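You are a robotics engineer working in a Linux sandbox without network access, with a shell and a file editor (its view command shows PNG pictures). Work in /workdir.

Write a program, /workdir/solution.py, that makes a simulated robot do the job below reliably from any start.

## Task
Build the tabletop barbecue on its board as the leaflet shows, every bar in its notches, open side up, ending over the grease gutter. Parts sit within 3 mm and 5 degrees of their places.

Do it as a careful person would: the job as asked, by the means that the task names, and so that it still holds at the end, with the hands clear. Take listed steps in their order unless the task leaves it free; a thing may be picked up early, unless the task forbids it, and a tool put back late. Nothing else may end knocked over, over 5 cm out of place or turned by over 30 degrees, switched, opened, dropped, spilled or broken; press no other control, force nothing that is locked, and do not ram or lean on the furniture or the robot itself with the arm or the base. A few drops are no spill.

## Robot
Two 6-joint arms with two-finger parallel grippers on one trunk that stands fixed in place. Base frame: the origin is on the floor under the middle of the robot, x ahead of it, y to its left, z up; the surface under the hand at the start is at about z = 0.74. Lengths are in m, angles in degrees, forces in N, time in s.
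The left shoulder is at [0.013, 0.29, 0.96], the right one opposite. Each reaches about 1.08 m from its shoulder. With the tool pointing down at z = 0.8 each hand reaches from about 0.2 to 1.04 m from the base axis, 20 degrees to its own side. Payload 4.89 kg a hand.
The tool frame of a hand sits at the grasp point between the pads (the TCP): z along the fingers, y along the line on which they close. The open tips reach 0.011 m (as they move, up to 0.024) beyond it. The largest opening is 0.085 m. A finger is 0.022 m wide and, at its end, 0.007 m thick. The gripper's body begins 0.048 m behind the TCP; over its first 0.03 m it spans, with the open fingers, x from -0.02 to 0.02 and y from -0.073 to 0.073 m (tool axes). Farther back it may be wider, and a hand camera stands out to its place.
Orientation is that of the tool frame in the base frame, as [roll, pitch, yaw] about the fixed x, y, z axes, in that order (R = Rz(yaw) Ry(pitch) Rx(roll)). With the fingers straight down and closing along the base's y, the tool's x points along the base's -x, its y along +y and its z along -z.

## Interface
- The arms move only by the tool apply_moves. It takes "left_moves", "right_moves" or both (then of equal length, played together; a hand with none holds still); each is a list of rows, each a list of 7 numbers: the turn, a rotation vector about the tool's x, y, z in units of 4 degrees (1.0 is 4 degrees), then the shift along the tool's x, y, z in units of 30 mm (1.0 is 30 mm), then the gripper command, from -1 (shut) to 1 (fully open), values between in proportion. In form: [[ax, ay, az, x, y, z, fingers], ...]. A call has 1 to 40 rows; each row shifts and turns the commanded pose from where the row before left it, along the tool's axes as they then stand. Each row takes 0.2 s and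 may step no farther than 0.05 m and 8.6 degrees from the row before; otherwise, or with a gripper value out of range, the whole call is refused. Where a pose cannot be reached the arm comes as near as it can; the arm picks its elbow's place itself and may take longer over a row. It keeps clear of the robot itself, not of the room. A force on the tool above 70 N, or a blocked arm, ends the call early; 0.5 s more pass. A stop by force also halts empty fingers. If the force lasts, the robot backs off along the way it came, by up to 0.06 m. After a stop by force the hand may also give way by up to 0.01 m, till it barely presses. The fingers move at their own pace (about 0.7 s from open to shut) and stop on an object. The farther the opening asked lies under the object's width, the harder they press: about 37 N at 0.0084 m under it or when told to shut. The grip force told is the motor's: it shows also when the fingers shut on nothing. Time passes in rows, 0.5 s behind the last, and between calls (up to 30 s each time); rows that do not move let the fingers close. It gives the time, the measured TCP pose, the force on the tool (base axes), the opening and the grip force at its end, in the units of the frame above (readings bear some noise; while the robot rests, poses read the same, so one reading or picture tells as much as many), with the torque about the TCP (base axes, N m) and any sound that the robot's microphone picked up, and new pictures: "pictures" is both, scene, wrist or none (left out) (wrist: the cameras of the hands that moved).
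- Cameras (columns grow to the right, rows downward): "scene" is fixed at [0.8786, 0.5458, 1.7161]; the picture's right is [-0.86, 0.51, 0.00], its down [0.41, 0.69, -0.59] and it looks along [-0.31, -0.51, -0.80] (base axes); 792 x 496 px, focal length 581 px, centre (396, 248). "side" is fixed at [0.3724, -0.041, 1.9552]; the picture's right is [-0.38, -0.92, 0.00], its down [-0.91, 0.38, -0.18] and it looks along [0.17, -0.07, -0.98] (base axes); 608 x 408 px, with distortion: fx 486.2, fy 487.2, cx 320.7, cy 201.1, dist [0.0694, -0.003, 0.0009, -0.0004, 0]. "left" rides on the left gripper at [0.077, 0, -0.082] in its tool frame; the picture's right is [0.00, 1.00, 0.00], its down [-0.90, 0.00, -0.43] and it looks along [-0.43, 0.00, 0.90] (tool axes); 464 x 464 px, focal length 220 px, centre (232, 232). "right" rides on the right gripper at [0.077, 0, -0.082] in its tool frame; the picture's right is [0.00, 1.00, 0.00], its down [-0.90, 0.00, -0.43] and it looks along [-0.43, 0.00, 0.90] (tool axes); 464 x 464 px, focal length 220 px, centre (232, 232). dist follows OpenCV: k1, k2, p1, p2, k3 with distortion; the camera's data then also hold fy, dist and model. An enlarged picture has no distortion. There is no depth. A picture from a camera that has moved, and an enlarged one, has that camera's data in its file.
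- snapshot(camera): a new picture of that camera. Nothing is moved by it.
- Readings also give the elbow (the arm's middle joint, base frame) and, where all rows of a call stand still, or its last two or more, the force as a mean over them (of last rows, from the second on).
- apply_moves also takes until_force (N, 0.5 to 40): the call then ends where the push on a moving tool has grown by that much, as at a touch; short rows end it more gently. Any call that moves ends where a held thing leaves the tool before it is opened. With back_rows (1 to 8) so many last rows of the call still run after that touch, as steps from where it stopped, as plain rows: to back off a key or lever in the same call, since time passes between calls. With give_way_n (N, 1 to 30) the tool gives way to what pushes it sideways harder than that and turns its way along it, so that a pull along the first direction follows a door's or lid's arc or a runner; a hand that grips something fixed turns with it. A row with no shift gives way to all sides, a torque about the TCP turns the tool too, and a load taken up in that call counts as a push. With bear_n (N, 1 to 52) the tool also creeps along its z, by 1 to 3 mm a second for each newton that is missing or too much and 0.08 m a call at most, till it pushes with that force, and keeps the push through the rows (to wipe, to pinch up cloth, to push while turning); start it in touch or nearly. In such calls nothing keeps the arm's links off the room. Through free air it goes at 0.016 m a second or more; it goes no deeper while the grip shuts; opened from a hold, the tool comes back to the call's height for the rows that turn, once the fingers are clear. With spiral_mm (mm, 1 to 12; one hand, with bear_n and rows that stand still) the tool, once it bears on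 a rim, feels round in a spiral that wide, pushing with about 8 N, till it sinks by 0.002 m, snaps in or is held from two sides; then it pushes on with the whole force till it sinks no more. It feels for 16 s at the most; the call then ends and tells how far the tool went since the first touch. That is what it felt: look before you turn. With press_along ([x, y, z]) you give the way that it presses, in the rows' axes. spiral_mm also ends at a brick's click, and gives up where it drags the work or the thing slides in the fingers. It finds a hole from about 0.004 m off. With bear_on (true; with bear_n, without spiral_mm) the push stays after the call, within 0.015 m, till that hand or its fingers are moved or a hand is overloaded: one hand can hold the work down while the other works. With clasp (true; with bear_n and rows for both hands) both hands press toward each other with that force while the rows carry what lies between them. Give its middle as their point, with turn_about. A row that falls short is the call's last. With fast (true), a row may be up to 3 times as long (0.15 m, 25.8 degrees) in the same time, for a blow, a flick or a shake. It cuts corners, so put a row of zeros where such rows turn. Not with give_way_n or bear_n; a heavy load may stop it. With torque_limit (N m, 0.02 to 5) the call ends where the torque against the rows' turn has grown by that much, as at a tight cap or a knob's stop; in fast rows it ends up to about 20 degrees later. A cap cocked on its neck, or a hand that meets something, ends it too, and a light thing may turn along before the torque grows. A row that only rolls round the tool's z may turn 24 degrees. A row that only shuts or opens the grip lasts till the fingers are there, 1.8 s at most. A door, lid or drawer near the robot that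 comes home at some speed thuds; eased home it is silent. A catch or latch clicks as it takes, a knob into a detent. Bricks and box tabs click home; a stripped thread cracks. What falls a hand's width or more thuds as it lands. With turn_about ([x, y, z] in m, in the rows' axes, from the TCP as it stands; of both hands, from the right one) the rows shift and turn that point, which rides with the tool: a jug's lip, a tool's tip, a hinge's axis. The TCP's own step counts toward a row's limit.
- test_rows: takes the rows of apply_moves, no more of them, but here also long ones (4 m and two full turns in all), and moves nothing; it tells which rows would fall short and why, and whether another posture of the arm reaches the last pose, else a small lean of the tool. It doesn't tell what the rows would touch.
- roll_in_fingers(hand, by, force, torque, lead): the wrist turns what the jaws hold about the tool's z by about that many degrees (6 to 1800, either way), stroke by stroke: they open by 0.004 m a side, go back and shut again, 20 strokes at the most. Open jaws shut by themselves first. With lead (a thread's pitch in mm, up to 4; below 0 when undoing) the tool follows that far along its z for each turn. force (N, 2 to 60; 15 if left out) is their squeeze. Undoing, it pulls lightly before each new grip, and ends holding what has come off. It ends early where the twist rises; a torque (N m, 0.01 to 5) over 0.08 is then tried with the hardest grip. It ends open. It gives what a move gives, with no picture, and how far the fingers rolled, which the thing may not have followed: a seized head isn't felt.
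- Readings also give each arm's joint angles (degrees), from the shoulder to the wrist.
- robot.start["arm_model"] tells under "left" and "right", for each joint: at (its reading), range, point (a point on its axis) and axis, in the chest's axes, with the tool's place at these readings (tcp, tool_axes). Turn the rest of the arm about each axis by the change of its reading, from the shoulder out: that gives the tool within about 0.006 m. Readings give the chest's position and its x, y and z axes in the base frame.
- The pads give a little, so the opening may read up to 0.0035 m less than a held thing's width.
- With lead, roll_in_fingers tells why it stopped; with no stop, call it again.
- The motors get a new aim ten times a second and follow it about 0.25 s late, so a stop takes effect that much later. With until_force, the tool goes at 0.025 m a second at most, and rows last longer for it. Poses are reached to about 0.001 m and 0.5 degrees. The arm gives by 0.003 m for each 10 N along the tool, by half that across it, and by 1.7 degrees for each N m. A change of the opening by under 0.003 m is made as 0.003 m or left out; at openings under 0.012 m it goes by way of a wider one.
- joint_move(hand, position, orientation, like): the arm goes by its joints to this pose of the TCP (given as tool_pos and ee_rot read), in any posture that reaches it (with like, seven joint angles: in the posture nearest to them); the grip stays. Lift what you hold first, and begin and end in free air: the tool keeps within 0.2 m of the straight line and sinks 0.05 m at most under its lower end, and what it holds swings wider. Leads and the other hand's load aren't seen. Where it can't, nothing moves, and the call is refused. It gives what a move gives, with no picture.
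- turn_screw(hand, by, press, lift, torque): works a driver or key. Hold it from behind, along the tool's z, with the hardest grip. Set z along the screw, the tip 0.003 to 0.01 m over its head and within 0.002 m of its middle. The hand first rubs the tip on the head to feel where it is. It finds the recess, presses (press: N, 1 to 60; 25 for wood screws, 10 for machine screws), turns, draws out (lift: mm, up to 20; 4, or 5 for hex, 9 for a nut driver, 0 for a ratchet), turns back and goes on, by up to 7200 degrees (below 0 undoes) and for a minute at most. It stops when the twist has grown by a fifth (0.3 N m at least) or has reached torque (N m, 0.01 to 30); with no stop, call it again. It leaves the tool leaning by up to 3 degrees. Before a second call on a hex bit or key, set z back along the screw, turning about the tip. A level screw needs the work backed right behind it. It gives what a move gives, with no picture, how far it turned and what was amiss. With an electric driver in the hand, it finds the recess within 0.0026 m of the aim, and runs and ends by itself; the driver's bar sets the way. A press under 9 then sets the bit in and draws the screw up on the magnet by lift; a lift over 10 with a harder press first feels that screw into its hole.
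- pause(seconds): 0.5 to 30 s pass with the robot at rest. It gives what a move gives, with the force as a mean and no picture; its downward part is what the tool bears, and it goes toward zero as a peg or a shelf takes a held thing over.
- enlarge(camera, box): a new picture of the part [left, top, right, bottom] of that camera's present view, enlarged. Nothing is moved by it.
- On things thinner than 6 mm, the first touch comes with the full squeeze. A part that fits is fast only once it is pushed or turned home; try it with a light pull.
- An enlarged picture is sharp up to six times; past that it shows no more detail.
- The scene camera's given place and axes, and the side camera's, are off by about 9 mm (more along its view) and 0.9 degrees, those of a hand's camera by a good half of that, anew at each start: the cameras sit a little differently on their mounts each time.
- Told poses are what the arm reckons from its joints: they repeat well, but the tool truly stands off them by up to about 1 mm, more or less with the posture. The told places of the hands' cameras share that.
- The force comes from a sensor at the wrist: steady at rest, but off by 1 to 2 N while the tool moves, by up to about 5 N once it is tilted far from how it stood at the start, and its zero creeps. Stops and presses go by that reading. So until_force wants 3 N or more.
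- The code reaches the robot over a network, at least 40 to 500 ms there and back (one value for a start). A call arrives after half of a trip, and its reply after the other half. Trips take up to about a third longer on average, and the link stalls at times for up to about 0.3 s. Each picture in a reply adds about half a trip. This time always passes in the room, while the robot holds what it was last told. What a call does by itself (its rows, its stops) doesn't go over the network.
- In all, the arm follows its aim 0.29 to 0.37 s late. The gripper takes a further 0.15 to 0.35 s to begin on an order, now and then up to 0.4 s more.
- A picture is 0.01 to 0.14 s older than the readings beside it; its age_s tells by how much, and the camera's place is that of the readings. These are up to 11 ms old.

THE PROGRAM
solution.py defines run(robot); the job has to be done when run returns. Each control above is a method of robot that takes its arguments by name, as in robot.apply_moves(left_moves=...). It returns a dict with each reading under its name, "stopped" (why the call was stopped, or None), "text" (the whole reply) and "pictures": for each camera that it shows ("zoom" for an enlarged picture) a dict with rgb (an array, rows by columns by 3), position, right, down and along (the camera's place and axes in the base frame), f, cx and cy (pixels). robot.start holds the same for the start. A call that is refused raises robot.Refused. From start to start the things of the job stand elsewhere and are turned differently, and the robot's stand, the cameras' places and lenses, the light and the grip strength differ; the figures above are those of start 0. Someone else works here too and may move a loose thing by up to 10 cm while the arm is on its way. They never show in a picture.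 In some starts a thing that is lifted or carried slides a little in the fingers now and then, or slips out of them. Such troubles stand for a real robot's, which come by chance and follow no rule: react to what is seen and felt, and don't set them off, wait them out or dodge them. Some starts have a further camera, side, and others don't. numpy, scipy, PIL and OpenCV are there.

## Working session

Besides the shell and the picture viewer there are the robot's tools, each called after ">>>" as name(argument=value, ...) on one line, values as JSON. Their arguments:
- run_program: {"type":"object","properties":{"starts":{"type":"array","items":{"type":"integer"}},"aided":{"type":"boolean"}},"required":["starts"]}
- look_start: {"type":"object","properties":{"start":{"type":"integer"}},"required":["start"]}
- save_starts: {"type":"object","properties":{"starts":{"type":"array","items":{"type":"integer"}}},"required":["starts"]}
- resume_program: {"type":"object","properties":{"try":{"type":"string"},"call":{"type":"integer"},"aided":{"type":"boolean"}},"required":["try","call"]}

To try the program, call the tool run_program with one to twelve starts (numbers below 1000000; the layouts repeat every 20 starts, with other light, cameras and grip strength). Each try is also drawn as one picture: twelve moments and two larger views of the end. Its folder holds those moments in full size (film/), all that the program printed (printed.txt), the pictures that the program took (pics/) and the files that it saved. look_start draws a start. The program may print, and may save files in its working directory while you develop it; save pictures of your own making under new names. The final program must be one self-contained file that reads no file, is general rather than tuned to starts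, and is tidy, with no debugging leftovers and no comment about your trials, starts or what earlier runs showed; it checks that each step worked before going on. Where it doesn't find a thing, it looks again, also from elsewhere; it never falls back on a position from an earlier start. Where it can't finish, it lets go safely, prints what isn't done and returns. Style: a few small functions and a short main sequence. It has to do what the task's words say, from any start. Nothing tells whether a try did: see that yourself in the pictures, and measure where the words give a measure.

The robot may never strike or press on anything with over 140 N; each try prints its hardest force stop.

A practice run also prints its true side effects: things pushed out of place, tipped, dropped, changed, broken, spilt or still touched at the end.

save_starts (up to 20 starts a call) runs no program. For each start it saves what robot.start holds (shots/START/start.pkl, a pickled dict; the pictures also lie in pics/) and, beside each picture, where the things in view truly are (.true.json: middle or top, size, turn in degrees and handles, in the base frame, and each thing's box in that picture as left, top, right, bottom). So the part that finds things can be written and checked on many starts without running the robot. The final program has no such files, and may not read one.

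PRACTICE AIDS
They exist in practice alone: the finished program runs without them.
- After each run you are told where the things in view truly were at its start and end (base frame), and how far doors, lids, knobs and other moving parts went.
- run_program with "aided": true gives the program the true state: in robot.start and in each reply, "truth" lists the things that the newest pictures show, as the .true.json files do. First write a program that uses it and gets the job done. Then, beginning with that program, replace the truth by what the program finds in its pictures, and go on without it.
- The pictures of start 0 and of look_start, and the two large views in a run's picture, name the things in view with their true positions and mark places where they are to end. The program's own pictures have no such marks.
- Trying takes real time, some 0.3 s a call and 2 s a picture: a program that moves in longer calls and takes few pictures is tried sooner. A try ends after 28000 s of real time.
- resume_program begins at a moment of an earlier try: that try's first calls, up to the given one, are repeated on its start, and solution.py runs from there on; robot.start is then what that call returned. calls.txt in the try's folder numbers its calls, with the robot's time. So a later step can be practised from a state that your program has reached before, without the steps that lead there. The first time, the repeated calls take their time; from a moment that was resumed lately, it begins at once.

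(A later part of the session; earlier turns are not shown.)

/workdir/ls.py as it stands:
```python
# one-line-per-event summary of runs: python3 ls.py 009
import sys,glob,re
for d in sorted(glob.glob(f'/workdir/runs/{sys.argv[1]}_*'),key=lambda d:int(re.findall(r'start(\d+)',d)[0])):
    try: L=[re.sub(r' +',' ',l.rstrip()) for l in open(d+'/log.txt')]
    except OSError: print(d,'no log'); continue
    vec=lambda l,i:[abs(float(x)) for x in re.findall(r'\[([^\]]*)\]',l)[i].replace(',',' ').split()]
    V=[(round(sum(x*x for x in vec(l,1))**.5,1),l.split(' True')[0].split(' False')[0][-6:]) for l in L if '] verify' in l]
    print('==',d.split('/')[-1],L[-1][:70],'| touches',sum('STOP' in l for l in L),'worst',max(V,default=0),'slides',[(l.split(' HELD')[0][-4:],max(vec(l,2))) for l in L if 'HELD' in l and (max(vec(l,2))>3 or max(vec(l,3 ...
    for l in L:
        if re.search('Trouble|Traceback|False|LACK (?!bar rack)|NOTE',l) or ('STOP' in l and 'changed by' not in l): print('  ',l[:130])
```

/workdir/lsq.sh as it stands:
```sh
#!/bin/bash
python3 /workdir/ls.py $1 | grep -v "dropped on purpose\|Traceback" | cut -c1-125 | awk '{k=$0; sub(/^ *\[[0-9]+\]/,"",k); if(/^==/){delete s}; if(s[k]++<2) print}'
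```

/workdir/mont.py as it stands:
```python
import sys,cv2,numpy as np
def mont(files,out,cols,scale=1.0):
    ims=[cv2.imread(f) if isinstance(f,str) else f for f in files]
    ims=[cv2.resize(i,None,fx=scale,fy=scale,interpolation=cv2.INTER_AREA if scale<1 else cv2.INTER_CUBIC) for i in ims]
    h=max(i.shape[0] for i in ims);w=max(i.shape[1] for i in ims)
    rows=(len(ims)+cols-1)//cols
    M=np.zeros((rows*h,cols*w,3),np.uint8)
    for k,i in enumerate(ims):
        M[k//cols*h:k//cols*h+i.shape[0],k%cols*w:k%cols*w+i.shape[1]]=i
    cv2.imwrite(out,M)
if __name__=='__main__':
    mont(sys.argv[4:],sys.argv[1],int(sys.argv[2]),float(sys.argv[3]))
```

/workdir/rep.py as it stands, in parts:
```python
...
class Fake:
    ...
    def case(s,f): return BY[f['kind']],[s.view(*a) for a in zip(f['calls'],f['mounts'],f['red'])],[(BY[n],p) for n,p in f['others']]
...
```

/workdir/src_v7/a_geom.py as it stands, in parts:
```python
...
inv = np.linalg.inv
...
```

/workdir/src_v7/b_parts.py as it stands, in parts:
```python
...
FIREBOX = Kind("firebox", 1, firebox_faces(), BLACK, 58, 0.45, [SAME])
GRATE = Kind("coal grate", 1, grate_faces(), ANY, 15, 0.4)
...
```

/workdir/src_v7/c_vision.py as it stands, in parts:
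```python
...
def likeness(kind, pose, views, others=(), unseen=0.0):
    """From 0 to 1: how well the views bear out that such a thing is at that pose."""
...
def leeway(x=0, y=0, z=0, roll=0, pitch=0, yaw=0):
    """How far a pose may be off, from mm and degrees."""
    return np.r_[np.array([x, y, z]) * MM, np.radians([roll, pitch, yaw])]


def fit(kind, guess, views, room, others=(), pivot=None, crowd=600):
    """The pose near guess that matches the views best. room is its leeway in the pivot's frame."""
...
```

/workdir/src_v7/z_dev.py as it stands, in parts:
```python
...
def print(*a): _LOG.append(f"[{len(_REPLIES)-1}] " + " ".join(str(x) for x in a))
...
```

>>> run_program(starts=[72,73,74,75,76,77,78,79,80,81,82,83])

```text
start 72: the program ran to its end; ended at 955 s after 295 calls; force stops 0; side effects: none; picture: runs/018_start72/film.png
truly, at the start (base frame, m): grill board middle [0.468, 0.088, 0.752], turned -150.0 degrees; grill leg middle [0.737, 0.502, 0.781], turned -79.0 degrees; grill leg middle [0.746, 0.455, 0.781], turned -79.0 degrees; grill leg middle [0.755, 0.408, 0.781], turned -79.0 degrees; grill leg middle [0.764, 0.361, 0.781], turned -79.0 degrees; black firebox middle [0.516, 0.486, 0.769], turned 66.0 degrees; coal grate middle [0.749, 0.059, 0.759], turned -88.0 degrees; notched rail middle [0.672, -0.443, 0.769], turned -23.0 degrees; notched rail middle [0.654, -0.484, 0.769], turned -23.0 degrees; grill bar middle [0.641, -0.144, 0.76], turned -89.0 degrees; grill bar middle [0.641, -0.18, 0.76], turned -89.0 degrees; grill bar middle [0.507, -0.291, 0.748], turned 175.0 degrees; grill bar middle [0.643, -0.252, 0.76], turned -89.0 degrees; grill bar middle [0.644, -0.288, 0.76], turned -89.0 degrees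; grill bar middle [0.644, -0.324, 0.76], turned -89.0 degrees; copper grease gutter middle [0.792, -0.224, 0.75], turned -77.0 degrees
truly, at the end (base frame, m): grill board middle [0.468, 0.088, 0.752], turned -150.0 degrees; grill leg middle [0.548, 0.203, 0.785], turned -90.0 degrees; grill leg middle [0.608, 0.099, 0.785], turned -150.0 degrees; grill leg middle [0.33, 0.077, 0.785], turned -90.0 degrees; grill leg middle [0.39, -0.027, 0.785], turned -90.0 degrees; black firebox middle [0.476, 0.074, 0.835], turned 30.0 degrees; coal grate middle [0.468, 0.087, 0.829], turned -150.0 degrees; notched rail middle [0.494, 0.043, 0.857], turned 30.0 degrees; notched rail middle [0.442, 0.132, 0.861], turned 30.0 degrees; grill bar middle [0.394, 0.034, 0.877], turned 30.0 degrees; grill bar middle [0.425, 0.053, 0.877], turned 30.0 degrees; grill bar middle [0.456, 0.071, 0.877], turned -150.0 degrees; grill bar middle [0.487, 0.089, 0.877], turned 30.0 degrees; grill bar middle [0.519, 0.108, 0.877], turned 30.0 degrees; grill bar middle [0.55, 0.125, 0.877], turned 30.0 degrees; copper grease gutter middle [0.516, 0.005, 0.842], turned 30.0 degrees
[295] The barbecue is built. 296 cpu 144

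start 73: the program ran to its end; ended at 1180 s after 356 calls; force stops 0; side effects: none; picture: runs/018_start73/film.png
truly, at the start (base frame, m): grill board middle [0.515, 0.015, 0.752], turned 82.0 degrees; grill leg middle [0.807, 0.418, 0.781], turned -101.0 degrees; grill leg middle [0.797, 0.371, 0.781], turned -101.0 degrees; grill leg middle [0.788, 0.324, 0.781], turned -101.0 degrees; grill leg middle [0.778, 0.277, 0.781], turned -101.0 degrees; black firebox middle [0.54, 0.409, 0.769], turned -164.0 degrees; coal grate middle [0.762, -0.002, 0.759], turned -90.0 degrees; notched rail middle [0.541, -0.456, 0.769], turned -1.0 degrees; notched rail middle [0.541, -0.5, 0.769], turned -1.0 degrees; grill bar middle [0.638, -0.217, 0.76], turned -88.0 degrees; grill bar middle [0.639, -0.253, 0.76], turned -88.0 degrees; grill bar middle [0.64, -0.289, 0.76], turned -88.0 degrees; grill bar middle [0.655, -0.594, 0.748], turned 72.0 degrees; grill bar middle [0.49, -0.297, 0.748], turned -11.0 degrees; grill bar middle [0.643, -0.397, 0.76], turned -88.0 degrees; copper grease gutter middle [0.885, -0.374, 0.75], turned 174.0 degrees
truly, at the end (base frame, m): grill board middle [0.515, 0.015, 0.752], turned 82.0 degrees; grill leg middle [0.591, 0.131, 0.785], turned -129.0 degrees; grill leg middle [0.473, 0.148, 0.785], turned -175.0 degrees; grill leg middle [0.438, -0.102, 0.785], turned -159.0 degrees; grill leg middle [0.557, -0.118, 0.785], turned -158.0 degrees; black firebox middle [0.53, 0.013, 0.835], turned 82.0 degrees; coal grate middle [0.515, 0.015, 0.829], turned -97.0 degrees; notched rail middle [0.567, 0.007, 0.857], turned 82.0 degrees; notched rail middle [0.464, 0.022, 0.861], turned 82.0 degrees;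 grill bar middle [0.51, -0.076, 0.877], turned -98.0 degrees; grill bar middle [0.515, -0.04, 0.877], turned -98.0 degrees; grill bar middle [0.525, 0.031, 0.877], turned -98.0 degrees; grill bar middle [0.535, 0.103, 0.877], turned 82.0 degrees; grill bar middle [0.52, -0.004, 0.877], turned -98.0 degrees; grill bar middle [0.53, 0.066, 0.877], turned -98.0 degrees; copper grease gutter middle [0.611, 0.003, 0.842], turned -98.0 degrees
[356] The barbecue is built. 357 cpu 212

start 74: the program ran to its end; ended at 936 s after 303 calls; force stops 0; side effects: none; picture: runs/018_start74/film.png
truly, at the start (base frame, m): grill board middle [0.457, 0.101, 0.752], turned 174.0 degrees; grill leg middle [0.748, 0.414, 0.781], turned -62.0 degrees; grill leg middle [0.771, 0.372, 0.781], turned -62.0 degrees; grill leg middle [0.793, 0.329, 0.781], turned -62.0 degrees; grill leg middle [0.816, 0.287, 0.781], turned -62.0 degrees; black firebox middle [0.487, 0.498, 0.769], turned -85.0 degrees; coal grate middle [0.775, 0.102, 0.759], turned -91.0 degrees; notched rail middle [0.615, -0.408, 0.769], turned -6.0 degrees; notched rail middle [0.61, -0.451, 0.769], turned -6.0 degrees; grill bar middle [0.645, -0.099, 0.76], turned -93.0 degrees; grill bar middle [0.643, -0.135, 0.76], turned -93.0 degrees; grill bar middle [0.51, -0.239, 0.748], turned -176.0 degrees; grill bar middle [0.64, -0.206, 0.76], turned -93.0 degrees; grill bar middle [0.638, -0.242, 0.76], turned -93.0 degrees; grill bar middle [0.637, -0.278, 0.76], turned -93.0 degrees; copper grease gutter middle [0.86, -0.293, 0.75], turned 101.0 degrees
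truly, at the end (base frame, m): grill board middle [0.457, 0.101, 0.752], turned 174.0 degrees; grill leg middle [0.338, 0.175, 0.785], turned -66.0 degrees; grill leg middle [0.325, 0.055, 0.785], turned -96.0 degrees; grill leg middle [0.576, 0.028, 0.785], turned -96.0 degrees; grill leg middle [0.589, 0.147, 0.785], turned -66.0 degrees; black firebox middle [0.458, 0.116, 0.835], turned 174.0 degrees; coal grate middle [0.457, 0.101, 0.829], turned 173.0 degrees; notched rail middle [0.463, 0.152, 0.857], turned -6.0 degrees; notched rail middle [0.452, 0.049, 0.861], turned -6.0 degrees; grill bar middle [0.547, 0.099, 0.877], turned -6.0 degrees; grill bar middle [0.512, 0.103, 0.877], turned -6.0 degrees; grill bar middle [0.476, 0.107, 0.877], turned 174.0 degrees; grill bar middle [0.44, 0.11, 0.877], turned -6.0 degrees; grill bar middle [0.404, 0.114, 0.877], turned -6.0 degrees; grill bar middle [0.368, 0.118, 0.877], turned -6.0 degrees; copper grease gutter middle [0.468, 0.196, 0.842], turned 174.0 degrees
[303] The barbecue is built. 304 cpu 149

start 75: the program ran to its end; ended at 997 s after 304 calls; force stops 0; side effects: none; picture: runs/018_start75/film.png
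truly, at the start (base frame, m): grill board middle [0.537, 0.007, 0.752], turned -92.0 degrees; grill leg middle [0.791, 0.431, 0.781], turned -85.0 degrees; grill leg middle [0.795, 0.383, 0.781], turned -85.0 degrees; grill leg middle [0.8, 0.336, 0.781], turned -85.0 degrees; grill leg middle [0.804, 0.288, 0.781], turned -85.0 degrees; black firebox middle [0.56, 0.401, 0.769], turned -127.0 degrees; coal grate middle [0.76, 0.027, 0.759], turned -97.0 degrees; notched rail middle [0.591, -0.467, 0.769], turned 9.0 degrees; notched rail middle [0.597, -0.51, 0.769], turned 9.0 degrees; grill bar middle [0.615, -0.187, 0.76], turned -90.0 degrees; grill bar middle [0.615, -0.223, 0.76], turned -90.0 degrees; grill bar middle [0.487, -0.269, 0.748], turned -4.0 degrees; grill bar middle [0.616, -0.295, 0.76], turned -90.0 degrees; grill bar middle [0.87, -0.319, 0.748], turned 144.0 degrees; grill bar middle [0.616, -0.367, 0.76], turned -90.0 degrees; copper grease gutter middle [0.749, -0.281, 0.75], turned -92.0 degrees
truly, at the end (base frame, m): grill board middle [0.537, 0.007, 0.752], turned -92.0 degrees; grill leg middle [0.482, 0.135, 0.785], turned -122.0 degrees; grill leg middle [0.602, 0.13, 0.785], turned -123.0 degrees; grill leg middle [0.473, -0.117, 0.785], turned -152.0 degrees; grill leg middle [0.592, -0.122, 0.785], turned -92.0 degrees; black firebox middle [0.553, 0.007, 0.835], turned 88.0 degrees; coal grate middle [0.539, 0.007, 0.829], turned -91.0 degrees; notched rail middle [0.59, 0.005, 0.857], turned 88.0 degrees; notched rail middle [0.486, 0.009, 0.861], turned 88.0 degrees; grill bar middle [0.542, -0.084, 0.877], turned -92.0 degrees; grill bar middle [0.543, -0.047, 0.877], turned -92.0 degrees; grill bar middle [0.544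, -0.012, 0.877], turned -92.0 degrees; grill bar middle [0.546, 0.024, 0.877], turned -92.0 degrees; grill bar middle [0.548, 0.096, 0.877], turned 88.0 degrees; grill bar middle [0.547, 0.06, 0.877], turned -92.0 degrees; copper grease gutter middle [0.635, 0.003, 0.842], turned 88.0 degrees
[304] The barbecue is built. 305 cpu 161

start 76: the program ran to its end; ended at 937 s after 316 calls; force stops 0; side effects: none; picture: runs/018_start76/film.png
truly, at the start (base frame, m): grill board middle [0.545, 0.068, 0.752], turned -169.0 degrees; grill leg middle [0.768, 0.526, 0.781], turned -85.0 degrees; grill leg middle [0.773, 0.478, 0.781], turned -85.0 degrees; grill leg middle [0.777, 0.431, 0.781], turned -85.0 degrees; grill leg middle [0.781, 0.383, 0.781], turned -85.0 degrees; black firebox middle [0.523, 0.383, 0.769], turned -97.0 degrees; coal grate middle [0.816, 0.089, 0.759], turned -92.0 degrees; notched rail middle [0.548, -0.391, 0.769], turned -4.0 degrees; notched rail middle [0.545, -0.435, 0.769], turned -4.0 degrees; grill bar middle [0.704, -0.12, 0.76], turned -92.0 degrees; grill bar middle [0.703, -0.156, 0.76], turned -92.0 degrees; grill bar middle [0.702, -0.192, 0.76], turned -92.0 degrees; grill bar middle [0.7, -0.228, 0.76], turned -92.0 degrees; grill bar middle [0.699, -0.264, 0.76], turned -92.0 degrees; grill bar middle [0.698, -0.3, 0.76], turned -92.0 degrees; copper grease gutter middle [0.979, -0.243, 0.75], turned 60.0 degrees
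truly, at the end (base frame, m): grill board middle [0.545, 0.068, 0.752], turned -169.0 degrees; grill leg middle [0.656, 0.152, 0.785], turned -109.0 degrees; grill leg middle [0.679, 0.034, 0.785], turned -139.0 degrees; grill leg middle [0.409, 0.102, 0.785], turned -138.0 degrees; grill leg middle [0.432, -0.015, 0.785], turned -173.0 degrees; black firebox middle [0.541, 0.083, 0.835], turned -169.0 degrees; coal grate middle [0.544, 0.067, 0.829], turned -169.0 degrees; notched rail middle [0.534, 0.118, 0.857], turned 11.0 degrees; notched rail middle [0.553, 0.016, 0.861], turned 11.0 degrees; grill bar middle [0.631, 0.093, 0.877], turned 11.0 degrees; grill bar middle [0.595, 0.085, 0.877], turned 11.0 degrees; grill bar middle [0.561, 0.079, 0.877], turned 11.0 degrees; grill bar middle [0.525, 0.071, 0.877], turned 11.0 degrees; grill bar middle [0.49, 0.065, 0.877], turned 11.0 degrees; grill bar middle [0.454, 0.058, 0.877], turned 11.0 degrees; copper grease gutter middle [0.525, 0.162, 0.842], turned 11.0 degrees
[316] The barbecue is built. 317 cpu 134

start 77: the program ran to its end; ended at 1085 s after 328 calls; force stops 0; side effects: none; picture: runs/018_start77/film.png
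truly, at the start (base frame, m): grill board middle [0.558, 0.186, 0.752], turned 92.0 degrees; grill leg middle [0.814, 0.608, 0.781], turned -92.0 degrees; grill leg middle [0.813, 0.56, 0.781], turned -92.0 degrees; grill leg middle [0.811, 0.512, 0.781], turned -92.0 degrees; grill leg middle [0.81, 0.464, 0.781], turned -92.0 degrees; black firebox middle [0.589, 0.528, 0.769], turned -100.0 degrees; coal grate middle [0.769, 0.122, 0.759], turned -88.0 degrees; notched rail middle [0.583, -0.313, 0.769], turned -5.0 degrees; notched rail middle [0.58, -0.357, 0.769], turned -5.0 degrees; grill bar middle [0.909, -0.093, 0.748], turned 87.0 degrees; grill bar middle [0.695, -0.096, 0.76], turned -90.0 degrees; grill bar middle [0.758, -0.015, 0.748], turned -87.0 degrees; grill bar middle [0.695, -0.42, 0.748], turned -90.0 degrees; grill bar middle [0.695, -0.204, 0.76], turned -90.0 degrees; grill bar middle [0.517, -0.051, 0.748], turned 87.0 degrees; copper grease gutter middle [0.919, -0.22, 0.75], turned 28.0 degrees
truly, at the end (base frame, m): grill board middle [0.558, 0.186, 0.752], turned 92.0 degrees; grill leg middle [0.494, 0.31, 0.785], turned -122.0 degrees; grill leg middle [0.614, 0.314, 0.785], turned -127.0 degrees; grill leg middle [0.501, 0.059, 0.785], turned -149.0 degrees; grill leg middle [0.621, 0.062, 0.785], turned -149.0 degrees; black firebox middle [0.543, 0.185, 0.835], turned -89.0 degrees; coal grate middle [0.558, 0.186, 0.829], turned -88.0 degrees; notched rail middle [0.506, 0.184, 0.857], turned 91.0 degrees; notched rail middle [0.61, 0.187, 0.861], turned 92.0 degrees; grill bar middle [0.551, 0.132, 0.877], turned 91.0 degrees; grill bar middle [0.55, 0.204, 0.877], turned -89.0 degrees; grill bar middle [0.548, 0.24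, 0.877], turned -89.0 degrees; grill bar middle [0.552, 0.096, 0.877], turned -89.0 degrees; grill bar middle [0.55, 0.168, 0.877], turned -89.0 degrees; grill bar middle [0.547, 0.276, 0.877], turned 92.0 degrees; copper grease gutter middle [0.462, 0.184, 0.842], turned 91.0 degrees
[328] The barbecue is built. 329 cpu 177

start 78: the program ran to its end; ended at 973 s after 296 calls; force stops 0; side effects: none; picture: runs/018_start78/film.png
truly, at the start (base frame, m): grill board middle [0.584, -0.009, 0.752], turned -95.0 degrees; grill leg middle [0.781, 0.375, 0.781], turned -80.0 degrees; grill leg middle [0.789, 0.328, 0.781], turned -80.0 degrees; grill leg middle [0.797, 0.28, 0.781], turned -80.0 degrees; grill leg middle [0.805, 0.233, 0.781], turned -80.0 degrees; black firebox middle [0.595, 0.36, 0.769], turned -107.0 degrees; coal grate middle [0.816, 0.024, 0.759], turned -85.0 degrees; notched rail middle [0.675, -0.514, 0.769], turned -7.0 degrees; notched rail middle [0.67, -0.558, 0.769], turned -7.0 degrees; grill bar middle [0.705, -0.214, 0.76], turned -93.0 degrees; grill bar middle [0.703, -0.25, 0.76], turned -93.0 degrees; grill bar middle [0.7, -0.286, 0.76], turned -93.0 degrees; grill bar middle [0.698, -0.322, 0.76], turned -93.0 degrees; grill bar middle [0.696, -0.358, 0.76], turned -93.0 degrees; grill bar middle [0.694, -0.394, 0.76], turned -93.0 degrees; copper grease gutter middle [0.856, -0.364, 0.75], turned 104.0 degrees
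truly, at the end (base frame, m): grill board middle [0.584, -0.009, 0.752], turned -95.0 degrees; grill leg middle [0.535, 0.121, 0.785], turned -95.0 degrees; grill leg middle [0.655, 0.111, 0.785], turned -65.0 degrees; grill leg middle [0.514, -0.13, 0.785], turned -94.0 degrees; grill leg middle [0.634, -0.139, 0.785], turned -94.0 degrees; black firebox middle [0.6, -0.01, 0.835], turned 85.0 degrees; coal grate middle [0.584, -0.009, 0.829], turned -95.0 degrees; notched rail middle [0.636, -0.013, 0.857], turned 85.0 degrees; notched rail middle [0.533, -0.005, 0.861], turned 85.0 degrees; grill bar middle [0.585, -0.1, 0.877], turned -95.0 degrees; grill bar middle [0.587, -0.064, 0.877], turned -95.0 degrees; grill bar middle [0.591, -0.028, 0.877], turned -95.0 degrees; grill bar middle [0.593, 0.008, 0.877], turned -95.0 degrees; grill bar middle [0.597, 0.044, 0.877], turned -95.0 degrees; grill bar middle [0.599, 0.08, 0.877], turned -95.0 degrees; copper grease gutter middle [0.68, -0.017, 0.842], turned -95.0 degrees
[296] The barbecue is built. 297 cpu 147

start 79: the program ran to its end; ended at 1075 s after 333 calls; force stops 0; side effects: none; picture: runs/018_start79/film.png
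truly, at the start (base frame, m): grill board middle [0.597, 0.033, 0.752], turned 4.0 degrees; grill leg middle [0.878, 0.336, 0.781], turned -83.0 degrees; grill leg middle [0.884, 0.288, 0.781], turned -83.0 degrees; grill leg middle [0.889, 0.24, 0.781], turned -83.0 degrees; grill leg middle [0.895, 0.193, 0.781], turned -83.0 degrees; black firebox middle [0.655, 0.386, 0.769], turned -151.0 degrees; coal grate middle [0.862, -0.04, 0.759], turned -90.0 degrees; notched rail middle [0.712, -0.481, 0.769], turned 2.0 degrees; notched rail middle [0.714, -0.525, 0.769], turned 2.0 degrees; grill bar middle [0.645, -0.164, 0.76], turned -78.0 degrees; grill bar middle [0.652, -0.199, 0.76], turned -78.0 degrees; grill bar middle [0.66, -0.234, 0.76], turned -78.0 degrees; grill bar middle [0.667, -0.27, 0.76], turned -78.0 degrees; grill bar middle [0.96, -0.361, 0.748], turned -16.0 degrees; grill bar middle [0.682, -0.34, 0.76], turned -78.0 degrees; copper grease gutter middle [0.846, -0.305, 0.75], turned -65.0 degrees
truly, at the end (base frame, m): grill board middle [0.597, 0.033, 0.752], turned 4.0 degrees; grill leg middle [0.718, 0.103, 0.785], turned -116.0 degrees; grill leg middle [0.727, -0.016, 0.785], turned -160.0 degrees; grill leg middle [0.467, 0.083, 0.785], turned -86.0 degrees; grill leg middle [0.476, -0.036, 0.785], turned -85.0 degrees; black firebox middle [0.595, 0.048, 0.835], turned -176.0 degrees; coal grate middle [0.594, 0.033, 0.829], turned 4.0 degrees; notched rail middle [0.592, 0.085, 0.857], turned 4.0 degrees; notched rail middle [0.6, -0.019, 0.861], turned 4.0 degrees; grill bar middle [0.686, 0.048, 0.877], turned 4.0 degrees; grill bar middle [0.65, 0.045, 0.877], turned 4.0 degrees; grill bar middle [0.614, 0.042, 0.877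], turned 4.0 degrees; grill bar middle [0.578, 0.038, 0.877], turned 5.0 degrees; grill bar middle [0.506, 0.034, 0.877], turned 4.0 degrees; grill bar middle [0.542, 0.036, 0.877], turned 4.0 degrees; copper grease gutter middle [0.588, 0.129, 0.842], turned 4.0 degrees
[333] The barbecue is built. 334 cpu 190

start 80: the program ran to its end; ended at 951 s after 294 calls; force stops 0; side effects: none; picture: runs/018_start80/film.png
truly, at the start (base frame, m): grill board middle [0.499, -0.048, 0.752], turned -82.0 degrees; grill leg middle [0.748, 0.29, 0.781], turned -73.0 degrees; grill leg middle [0.762, 0.244, 0.781], turned -73.0 degrees; grill leg middle [0.776, 0.198, 0.781], turned -73.0 degrees; grill leg middle [0.79, 0.152, 0.781], turned -73.0 degrees; black firebox middle [0.529, 0.32, 0.769], turned -70.0 degrees; coal grate middle [0.761, -0.03, 0.759], turned -95.0 degrees; notched rail middle [0.621, -0.547, 0.769], turned -25.0 degrees; notched rail middle [0.602, -0.587, 0.769], turned -25.0 degrees; grill bar middle [0.625, -0.271, 0.76], turned -92.0 degrees; grill bar middle [0.624, -0.307, 0.76], turned -92.0 degrees; grill bar middle [0.623, -0.343, 0.76], turned -92.0 degrees; grill bar middle [0.622, -0.379, 0.76], turned -92.0 degrees; grill bar middle [0.621, -0.415, 0.76], turned -92.0 degrees; grill bar middle [0.62, -0.451, 0.76], turned -92.0 degrees; copper grease gutter middle [0.827, -0.418, 0.75], turned 126.0 degrees
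truly, at the end (base frame, m): grill board middle [0.499, -0.048, 0.752], turned -82.0 degrees; grill leg middle [0.422, 0.068, 0.785], turned -82.0 degrees; grill leg middle [0.541, 0.085, 0.785], turned -82.0 degrees; grill leg middle [0.457, -0.182, 0.785], turned -111.0 degrees; grill leg middle [0.576, -0.164, 0.785], turned -112.0 degrees; black firebox middle [0.483, -0.05, 0.835], turned -82.0 degrees; coal grate middle [0.498, -0.048, 0.829], turned -82.0 degrees; notched rail middle [0.447, -0.055, 0.857], turned 98.0 degrees; notched rail middle [0.55, -0.041, 0.861], turned 98.0 degrees; grill bar middle [0.476, 0.04, 0.877], turned -82.0 degrees; grill bar middle [0.482, 0.005, 0.877], turned -82.0 degrees; grill bar middle [0.487, -0.031, 0.877], turned -82.0 degrees; grill bar middle [0.492, -0.067, 0.877], turned -82.0 degrees; grill bar middle [0.497, -0.102, 0.877], turned -82.0 degrees; grill bar middle [0.503, -0.139, 0.877], turned -82.0 degrees; copper grease gutter middle [0.403, -0.062, 0.842], turned -82.0 degrees
[294] The barbecue is built. 295 cpu 146

start 81: the program ran to its end; ended at 963 s after 311 calls; force stops 0; side effects: none; picture: runs/018_start81/film.png
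truly, at the start (base frame, m): grill board middle [0.521, 0.014, 0.752], turned -92.0 degrees; grill leg middle [0.875, 0.383, 0.781], turned -119.0 degrees; grill leg middle [0.852, 0.341, 0.781], turned -119.0 degrees; grill leg middle [0.828, 0.299, 0.781], turned -119.0 degrees; grill leg middle [0.805, 0.257, 0.781], turned -119.0 degrees; black firebox middle [0.464, 0.331, 0.769], turned -168.0 degrees; coal grate middle [0.743, 0.093, 0.759], turned -94.0 degrees; notched rail middle [0.601, -0.464, 0.769], turned 7.0 degrees; notched rail middle [0.607, -0.507, 0.769], turned 7.0 degrees; grill bar middle [0.725, -0.208, 0.759], turned -89.0 degrees; grill bar middle [0.645, -0.246, 0.76], turned -90.0 degrees; grill bar middle [0.491, -0.281, 0.748], turned 18.0 degrees; grill bar middle [0.645, -0.318, 0.76], turned -90.0 degrees; grill bar middle [0.619, -0.594, 0.748], turned -104.0 degrees; grill bar middle [0.645, -0.39, 0.76], turned -90.0 degrees; copper grease gutter middle [0.814, -0.397, 0.75], turned 100.0 degrees
truly, at the end (base frame, m): grill board middle [0.521, 0.014, 0.752], turned -92.0 degrees; grill leg middle [0.465, 0.142, 0.785], turned -152.0 degrees; grill leg middle [0.585, 0.138, 0.785], turned -122.0 degrees; grill leg middle [0.456, -0.11, 0.785], turned -156.0 degrees; grill leg middle [0.576, -0.114, 0.785], turned 178.0 degrees; black firebox middle [0.536, 0.013, 0.835], turned 88.0 degrees; coal grate middle [0.521, 0.013, 0.829], turned -92.0 degrees; notched rail middle [0.573, 0.01, 0.857], turned 88.0 degrees; notched rail middle [0.468, 0.014, 0.861], turned 88.0 degrees; grill bar middle [0.528, -0.006, 0.877], turned -92.0 degrees; grill bar middle [0.526, -0.078, 0.877], turned -92.0 degrees; grill bar middle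 [0.526, -0.041, 0.877], turned 88.0 degrees; grill bar middle [0.529, 0.031, 0.877], turned -92.0 degrees; grill bar middle [0.532, 0.103, 0.877], turned -92.0 degrees; grill bar middle [0.53, 0.067, 0.877], turned -92.0 degrees; copper grease gutter middle [0.616, 0.009, 0.842], turned -92.0 degrees
[311] The barbecue is built. 312 cpu 164

start 82: the program ran to its end; ended at 1079 s after 311 calls; force stops 0; side effects: none; picture: runs/018_start82/film.png
truly, at the start (base frame, m): grill board middle [0.558, 0.009, 0.752], turned -89.0 degrees; grill leg middle [0.795, 0.344, 0.781], turned -106.0 degrees; grill leg middle [0.781, 0.298, 0.781], turned -106.0 degrees; grill leg middle [0.768, 0.252, 0.781], turned -106.0 degrees; grill leg middle [0.754, 0.206, 0.781], turned -106.0 degrees; black firebox middle [0.529, 0.347, 0.769], turned -97.0 degrees; coal grate middle [0.765, 0.0, 0.759], turned -90.0 degrees; notched rail middle [0.691, -0.463, 0.769], turned -1.0 degrees; notched rail middle [0.69, -0.507, 0.769], turned -1.0 degrees; grill bar middle [0.604, -0.203, 0.76], turned -99.0 degrees; grill bar middle [0.598, -0.238, 0.76], turned -99.0 degrees; grill bar middle [0.593, -0.274, 0.76], turned -99.0 degrees; grill bar middle [0.588, -0.309, 0.76], turned -99.0 degrees; grill bar middle [0.582, -0.345, 0.76], turned -99.0 degrees; grill bar middle [0.627, -0.593, 0.748], turned -63.0 degrees; copper grease gutter middle [0.841, -0.268, 0.75], turned 21.0 degrees
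truly, at the end (base frame, m): grill board middle [0.558, 0.009, 0.752], turned -89.0 degrees; grill leg middle [0.496, 0.134, 0.785], turned -149.0 degrees; grill leg middle [0.616, 0.136, 0.785], turned -149.0 degrees; grill leg middle [0.502, -0.118, 0.785], turned -149.0 degrees; grill leg middle [0.621, -0.115, 0.785], turned -89.0 degrees; black firebox middle [0.544, 0.009, 0.835], turned -89.0 degrees; coal grate middle [0.559, 0.009, 0.829], turned -89.0 degrees; notched rail middle [0.507, 0.009, 0.857], turned 91.0 degrees; notched rail middle [0.611, 0.01, 0.861], turned 91.0 degrees; grill bar middle [0.55, 0.099, 0.877], turned -89.0 degrees; grill bar middle [0.55, 0.063, 0.877], turned -89.0 degrees; grill bar middle [0.55, 0.027, 0.877], turned -89.0 degrees; grill bar middle [0.551, -0.009, 0.877], turned -89.0 degrees; grill bar middle [0.552, -0.045, 0.877], turned -89.0 degrees; grill bar middle [0.553, -0.081, 0.877], turned -89.0 degrees; copper grease gutter middle [0.463, 0.008, 0.842], turned 91.0 degrees
[311] The barbecue is built. 312 cpu 166

start 83: the program ran to its end; ended at 944 s after 298 calls; force stops 0; side effects: none; picture: runs/018_start83/film.png
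truly, at the start (base frame, m): grill board middle [0.641, -0.11, 0.752], turned -99.0 degrees; grill leg middle [0.832, 0.281, 0.781], turned -72.0 degrees; grill leg middle [0.847, 0.236, 0.781], turned -72.0 degrees; grill leg middle [0.861, 0.19, 0.781], turned -72.0 degrees; grill leg middle [0.876, 0.144, 0.781], turned -72.0 degrees; black firebox middle [0.613, 0.238, 0.769], turned -175.0 degrees; coal grate middle [0.865, -0.1, 0.759], turned -90.0 degrees; notched rail middle [0.701, -0.592, 0.769], turned 30.0 degrees; notched rail middle [0.723, -0.63, 0.769], turned 30.0 degrees; grill bar middle [0.727, -0.311, 0.76], turned -89.0 degrees; grill bar middle [0.728, -0.347, 0.76], turned -89.0 degrees; grill bar middle [0.728, -0.383, 0.76], turned -89.0 degrees; grill bar middle [0.728, -0.419, 0.76], turned -89.0 degrees; grill bar middle [0.729, -0.455, 0.76], turned -89.0 degrees; grill bar middle [0.729, -0.491, 0.76], turned -89.0 degrees; copper grease gutter middle [0.885, -0.431, 0.75], turned -73.0 degrees
truly, at the end (base frame, m): grill board middle [0.641, -0.11, 0.752], turned -99.0 degrees; grill leg middle [0.602, 0.024, 0.785], turned -99.0 degrees; grill leg middle [0.72, 0.005, 0.785], turned -69.0 degrees; grill leg middle [0.562, -0.225, 0.785], turned -98.0 degrees; grill leg middle [0.68, -0.244, 0.785], turned -100.0 degrees; black firebox middle [0.657, -0.113, 0.835], turned 81.0 degrees; coal grate middle [0.641, -0.111, 0.829], turned -100.0 degrees; notched rail middle [0.693, -0.12, 0.857], turned 81.0 degrees; notched rail middle [0.59, -0.103, 0.861], turned 81.0 degrees; grill bar middle [0.635, -0.202, 0.877], turned -99.0 degrees; grill bar middle [0.64, -0.166, 0.877], turned -99.0 degrees; grill bar middle [0.646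, -0.13, 0.877], turned -100.0 degrees; grill bar middle [0.652, -0.095, 0.877], turned -100.0 degrees; grill bar middle [0.658, -0.059, 0.877], turned -100.0 degrees; grill bar middle [0.665, -0.023, 0.877], turned -100.0 degrees; copper grease gutter middle [0.736, -0.126, 0.842], turned 81.0 degrees
[298] The barbecue is built. 299 cpu 146
```

```bash
cd /workdir && ./lsq.sh 018; ls runs/018_start79; grep -h "verify coal" runs/018_start*/log.txt; grep -n -B7 "verify coal" runs/018_start79/log.txt | cut -c1-150; cat t26.py
```

```text
== 018_start72 [295] The barbecue is built. | touches 15 worst (1.3, 'll bar') slides []
== 018_start73 [356] The barbecue is built. | touches 18 worst (1.6, 'fy leg') slides []
   [64] STOP stopped in row 10 (left hand): the held thing left the tool; the comma [[0.3, 0.3, -0.1]]
   [64] Trouble: the leg slipped out of the fingers
   [90] NOTE plan leg ('left', 0.0, 66, 'regrip')
   [102] Trouble: the fingers did not close on the leg
   [109] NOTE plan leg ('left', 3.0, 16, 'direct')
   [312] STOP stopped in row 4 (right hand): the held thing left the tool; the comma [[-0.3, 0.9, -0.1]]
   [312] Trouble: the grill bar slipped out of the fingers
   [321] NOTE plan grill bar ('right', 3.3, 20, 'regrip')
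== 018_start74 [303] The barbecue is built. | touches 16 worst (1.6, 'll bar') slides []
== 018_start75 [304] The barbecue is built. | touches 15 worst (1.6, 'll bar') slides [('rail', 5.4)]
   [124] fit coal grate False [0.69, 0.16] [ 0. -0. 0.] [0. 0. 0.]
   [124] Trouble: the coal grate is not where it was
== 018_start76 [316] The barbecue is built. | touches 19 worst (1.5, 'll bar') slides [(' bar', 3.2)]
== 018_start77 [328] The barbecue is built. | touches 16 worst (1.5, 'fy leg') slides [(' leg', 0.8), (' leg', 0.5), (' leg',
   [63] STOP stopped in row 10 (left hand): the held thing left the tool; the comma [[0.5, 0.7, -0.6]]
   [63] Trouble: the leg slipped out of the fingers
   [293] STOP stopped in row 11 (right hand): the held thing left the tool; the comm [[0.2, 0.8, 0.3]]
   [293] Trouble: the grill bar slipped out of the fingers
== 018_start78 [296] The barbecue is built. | touches 15 worst (1.4, 'll bar') slides []
== 018_start79 [333] The barbecue is built. | touches 15 worst (2.5, 'll bar') slides []
   [63] STOP stopped in row 10 (left hand): the held thing left the tool; the comma [[0.0, 0.3, 0.4]]
   [63] Trouble: the leg slipped out of the fingers
   [301] verify grill bar False [ 0.4 -2.5 0. ] 0.2
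   [301] Trouble: the grill bar does not sit in its place
== 018_start80 [294] The barbecue is built. | touches 15 worst (1.5, 'll bar') slides []
== 018_start81 [311] The barbecue is built. | touches 16 worst (2.5, 'll bar') slides []
   [146] STOP stopped in row 6 (right hand): the held thing left the tool; the comma [[-0.4, -0.7, -1.0]]
   [146] Trouble: the grease gutter slipped out of the fingers
== 018_start82 [311] The barbecue is built. | touches 17 worst (1.3, 'll bar') slides [(' bar', 3.2)]
   [104] Trouble: the firebox slipped out of the fingers
== 018_start83 [298] The barbecue is built. | touches 14 worst (1.3, 'll bar') slides []
calls.txt
film
film.png
log.txt
pics
printed.txt
rec.pkl
solution.py
[138] verify coal grate True [ 0.3 -1.2  0. ] 0.1
[174] verify coal grate True [-1.3 -0.8  0. ] 0.4
[138] verify coal grate True [-0.4  0.  -0. ] 0.3
[149] verify coal grate True [ 0.1  0.2 -0. ] 0.5
[138] verify coal grate True [0.1 0.7 0. ] 0.1
[153] verify coal grate True [0.2 0.6 0. ] 0.6
[140] verify coal grate True [-1.2 -0.5  0. ] 0.1
[154] verify coal grate True [ 0.3 -0.1 -0. ] 0.1
[139] verify coal grate True [-0.1  0.1  0. ] 0.3
[138] verify coal grate True [-0.8 -0.3  0. ] 0.1
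[154] verify coal grate True [ 0.4 -0.1  0. ] 0.1
[143] verify coal grate True [-0.8 -0.1  0. ] 0.3
79-[140]   fit coal grate  True [0.76, 0.77] [-0.1 -0.2  0. ] [0. 0. 0.]
80-[146]   fit coal grate HELD True [0.73, 0.54] [-0.2 -0.   0.2] [0.1 0.  0.2]
81-[148]   fit coal grate HELD True [0.69, 0.53] [-0.2 -0.2 -0.4] [-0.1 -0.   0.1]
82-[148]   fit firebox  True [0.68, 0.55] [-0.1 -0.1  0. ] [ 0.  0. -0.]
83-[150] STOP stopped in row 12 (right hand): the force on the tool changed by as mu [[-1.0, 0.6, -1.6]]
84-[154]   fit firebox  True [0.63, 0.61] [-0.1 -0.   0. ] [ 0.  0. -0.]
85-[154]   fit coal grate  True [0.71, 0.71] [ 0.3 -0.1 -0. ] [ 0.   0.  -0.1]
86:[154] verify coal grate True [ 0.3 -0.1 -0. ] 0.1
# true end errors (mm) in the firebox frame, from the last truths of aided runs
from rep import *
from builtins import print
for d in sorted(sum((glob.glob('runs/'+g) for g in sys.argv[1:]),[])):
    R,_=pickle.load(open(d+'/rec.pkl','rb')); T={}
    for r in [r for r in R if r['pictures']][-3:]:
        for t in r.get('truth') or []: T[t['name'],tuple(t['centre'])]=t
    f=[t for t in T.values() if 'firebox' in t['name']]; b=[t for t in T.values() if 'board' in t['name']]
    if not f or not b or f[0]['centre'][2]<0.8: continue
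    bars=np.array([t['centre'] for t in T.values() if t['name']=='grill bar']); u=np.linalg.svd(bars-bars.mean(0))[2][0]; y=np.degrees(np.arctan2(u[1],u[0])); y=f[0]['yaw']+np.clip((y-f[0]['yaw']+90)%180-90,-.5,.5)
    B=shift(*f[0]['centre'])@turn('z',y)@inv(FIREBOX.middle)@shift(0,0.016); out=[]
    for t in T.values():
        k=KN.get(t['name'])
        if k in (None,LEG,FIREBOX): continue
        p=apply(inv(B),t['centre']); e=p if k is BOARD else min((p-(s.seat@k.middle)[:3,3] for s in STEPS if s.kind is k),key=norm)
        out.append('%s(%.1f %.1f)'%(k.name.split()[-1][:2],*e[:2]*1000))
    print(d[-2:],*out)
```

View /workdir/runs/018_start79/film.png

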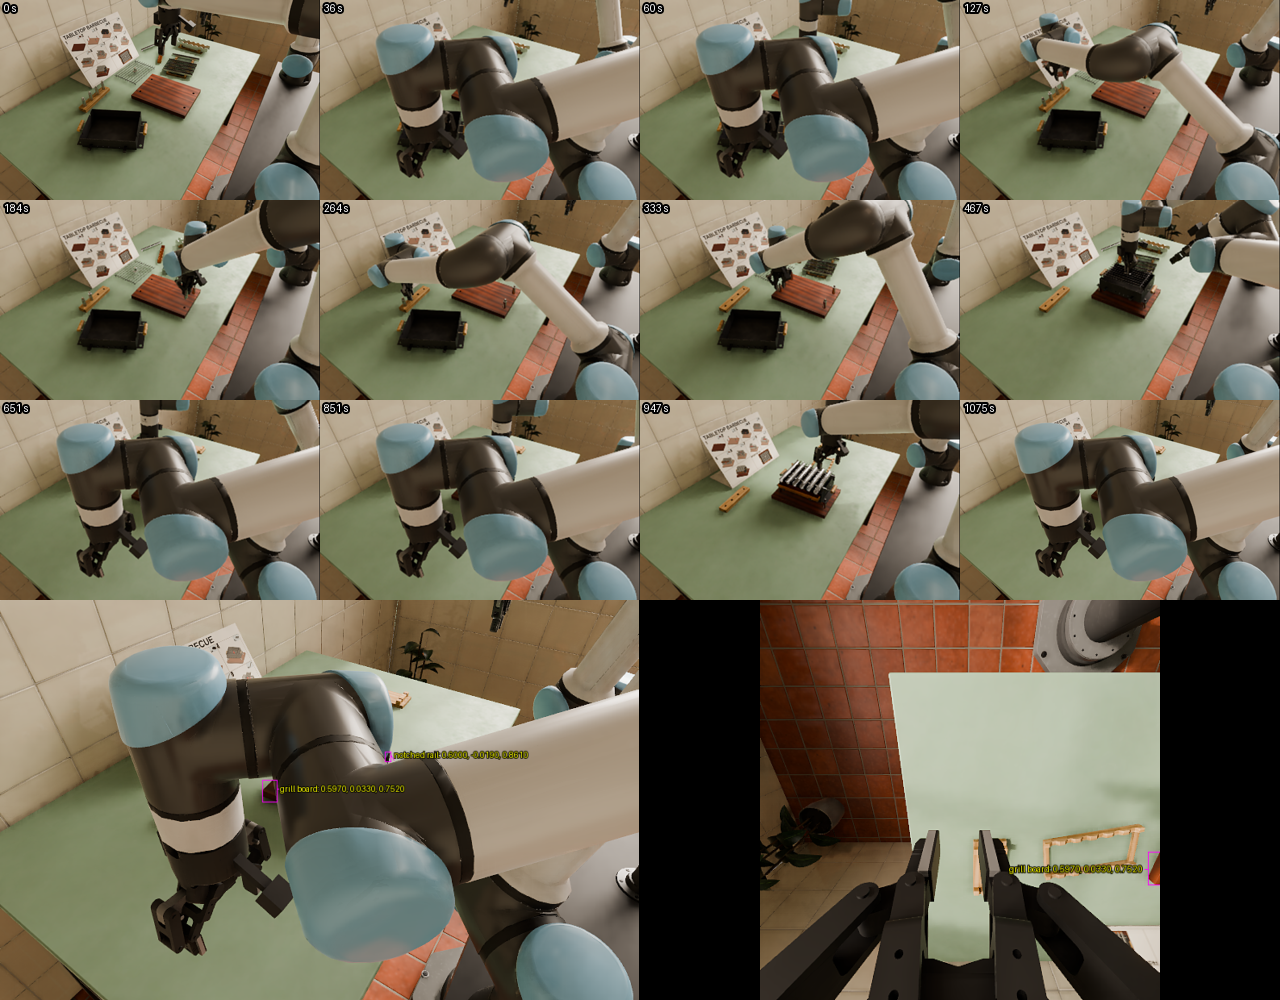

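```bash
cd /workdir && cat > t37.py <<'EOF'
# drift of the grate after it is built in, from truth (aided) and from pictures
from rep import *
from builtins import print
for d in sorted(sum((glob.glob('runs/'+g) for g in sys.argv[1:]),[])):
    F=Fake(d[5:]); s=d[5:]
    for name,z in (('coal grate',.82),('black firebox',.83)):
        seq=[tuple(t['centre'][:2]) for r in F.R for t in r.get('truth') or [] if t['name']==name and abs(t['centre'][2]-z-0.007)<0.004]
        if seq: s+=' %s %s'%(name[-4:],((np.array(seq[-1])-seq[0])*1000).round(1))
    g=[f for f in F.F if f['kind']=='coal grate' and 'pose' in f and not f['o'].get('pivot') is not None][-1]
    out=[]
    for f in [f for f in F.F if f['kind']=='firebox' and 'pose' in f and f['calls'][0]>=g['calls'][0] and len(f['calls'])>1][::2]+[f for f in F.F if len(f['calls'])==3][-1:]:
        k,V,O=F.case(f)
        if k is FIREBOX: O=O+[(k,f['pose'])]
        box=[p for kk,p in O if kk is FIREBOX][0]; O=[o for o in O if o[0] is not GRATE]
        p=fit(GRATE,g['pose'],V,leeway(4,4,yaw=2),O); out.append('%d(%.1f %.1f|%.2f)'%(f['calls'][0],*(inv(box)@p)[:2,3]*1000,likeness(GRATE,p,V,O)))
    print(s,*(out if len(sys.argv)<4 else out[:1]+out[-1:]),flush=True)
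EOF
python3 t37.py 018_start79 018_start75; python3 t37.py '017_start6[0-8]' '016_start5*' '018_start8*'; grep "verify grill bar" runs/018_start81/log.txt runs/018_start79/log.txt | cut -d/ -f2- | sed 's/log.txt://; s/verify grill bar//' | tr '\n' ';'
```

```text
018_start75 147(0.1 0.2|0.74) 164(0.2 0.6|0.73) 181(0.3 0.0|0.75) 197(0.6 -1.3|0.76) 214(0.9 -1.7|0.74) 230(0.4 -1.9|0.68) 246(0.4 -1.8|0.58) 262(0.1 -1.6|0.57) 278(-1.8 -1.9|0.46) 294(-0.9 -1.8|0.42) 299(-0.7 -2.8|0.28)
018_start79 152(0.3 -0.1|0.71) 169(0.8 0.8|0.72) 186(0.8 0.7|0.77) 202(0.7 -0.4|0.71) 219(1.8 -0.7|0.74) 235(2.0 -0.9|0.72) 251(1.6 -0.7|0.61) 267(1.4 -0.8|0.61) 283(1.9 -0.7|0.48) 299(1.0 -0.9|0.30) 323(1.8 -0.7|0.41) 328(3.0 0.0|0.44)
016_start52 rate [0. 0.] ebox [0. 0.] 136(0.0 -1.3|0.79) 290(0.4 -1.7|0.36)
016_start53 rate [0. 0.] ebox [0. 0.] 152(-0.5 -0.3|0.76) 306(4.3 -1.1|0.39)
016_start54 rate [1. 0.] ebox [0. 0.] 146(-0.5 0.9|0.73) 300(-1.3 1.7|0.48)
016_start55 rate [0. 0.] ebox [0. 0.] 136(-0.2 -0.3|0.76) 290(-0.1 0.5|0.35)
016_start56 rate [ 0. -1.] ebox [ 0. -1.] 136(0.4 0.4|0.75) 290(0.8 -0.1|0.48)
016_start57 rate [0. 0.] ebox [ 0. -1.] 151(0.2 -0.4|0.82) 328(-2.9 -1.4|0.42)
016_start58 rate [0. 0.] ebox [-1.  0.] 138(-0.1 -0.2|0.78) 291(0.0 0.5|0.37)
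016_start59 rate [0. 0.] ebox [0. 0.] 137(-0.4 -0.8|0.73) 289(-1.7 -0.3|0.45)
017_start60 rate [0. 0.] ebox [-1.  0.] 137(0.1 0.9|0.76) 289(0.2 0.1|0.45)
017_start62 rate [0. 0.] ebox [ 0. -1.] 136(-0.9 -1.0|0.78) 290(-0.3 -0.4|0.43)
017_start63 rate [0. 0.] ebox [1. 0.] 151(-0.3 -0.5|0.76) 303(-1.7 0.2|0.43)
017_start64 rate [0. 0.] ebox [1. 0.] 154(-0.2 0.7|0.74) 334(-0.0 0.6|0.44)
017_start65 rate [1. 0.] ebox [0. 0.] 136(-1.0 0.1|0.76) 295(-1.0 1.7|0.37)
017_start66 rate [0. 0.] ebox [ 0. -1.] 146(0.7 -0.0|0.80) 303(-0.1 -0.3|0.40)
017_start67 rate [ 1. -1.] ebox [0. 0.] 136(-0.2 -0.0|0.70) 294(-1.1 -0.4|0.41)
017_start68 rate [0. 0.] ebox [1. 0.] 136(-0.4 0.8|0.74) 290(-0.2 -0.2|0.44)
018_start80 137(-0.1 0.1|0.74) 289(0.3 -0.1|0.34)
018_start81 136(-0.8 -0.3|0.77) 306(-2.3 -0.0|0.38)
018_start82 152(0.4 -0.1|0.76) 306(-0.6 -0.1|0.41)
018_start83 141(-0.8 -0.1|0.73) 293(-0.4 -0.1|0.34)
018_start81/[222]  True [ 0.2 -0.5  0. ] 0.1;018_start81/[238]  True [0.3 0.5 0. ] 0.0;018_start81/[254]  True [-0.2  0.3  0. ] 0.3;018_start81/[270]  True [-0.2  0.5  0. ] 0.2;018_start81/[286]  True [ 0.  0. -0.] 0.1;018_start81/[302]  True [-0.2  0.2  0. ] 0.1;018_start81/[310]  True [-2.2  0.8 -0. ] 0.2;018_start81/[310]  True [-2.5 -0.2 -0. ] 0.2;018_start81/[310]  True [-1.9  0.3 -0. ] 0.1;018_start81/[310]  True [-1.8  0.8 -0. ] 0.4;018_start81/[310]  True [-1.7  0.3 -0. ] 0.2;018_start81/[310]  True [-2.   0.6 -0. ] 0.1;018_start79/[221]  True [-0.5 -0.3  0. ] 0.2;018_start79/[237]  True [-0.2 -0.3  0. ] 0.2;018_start79/[253]  True [-0.   0.3  0. ] 0.2;018_start79/[269]  True [-0.3  0.6  0. ] 0.2;018_start79/[285]  True [0.2 0.2 0. ] 0.0;018_start79/[301]  False [ 0.4 -2.5  0. ] 0.2;018_start79/[308]  True [ 1.3 -0.1  0. ] 0.2;018_start79/[308]  True [1.1 0.1 0. ] 0.4;018_start79/[308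]  True [ 0.4 -0.3  0. ] 0.2;018_start79/[308]  True [ 0.3 -0.7  0. ] 0.2;018_start79/[325]  True [ 0.5 -0.8  0. ] 0.2;018_start79/[332]  True [1.2 0.4 0. ] 0.1;018_start79/[332]  True [1.2 0.6 0. ] 0.4;018_start79/[332]  True [-0.   0.1  0. ] 0.2;018_start79/[332]  True [ 0.4 -0.4  0. ] 0.1;018_start79/[332]  True [ 0.3 -0.6  0. ] 0.1;018_start79/[332]  True [0.8 0.2 0. ] 0.1;
```

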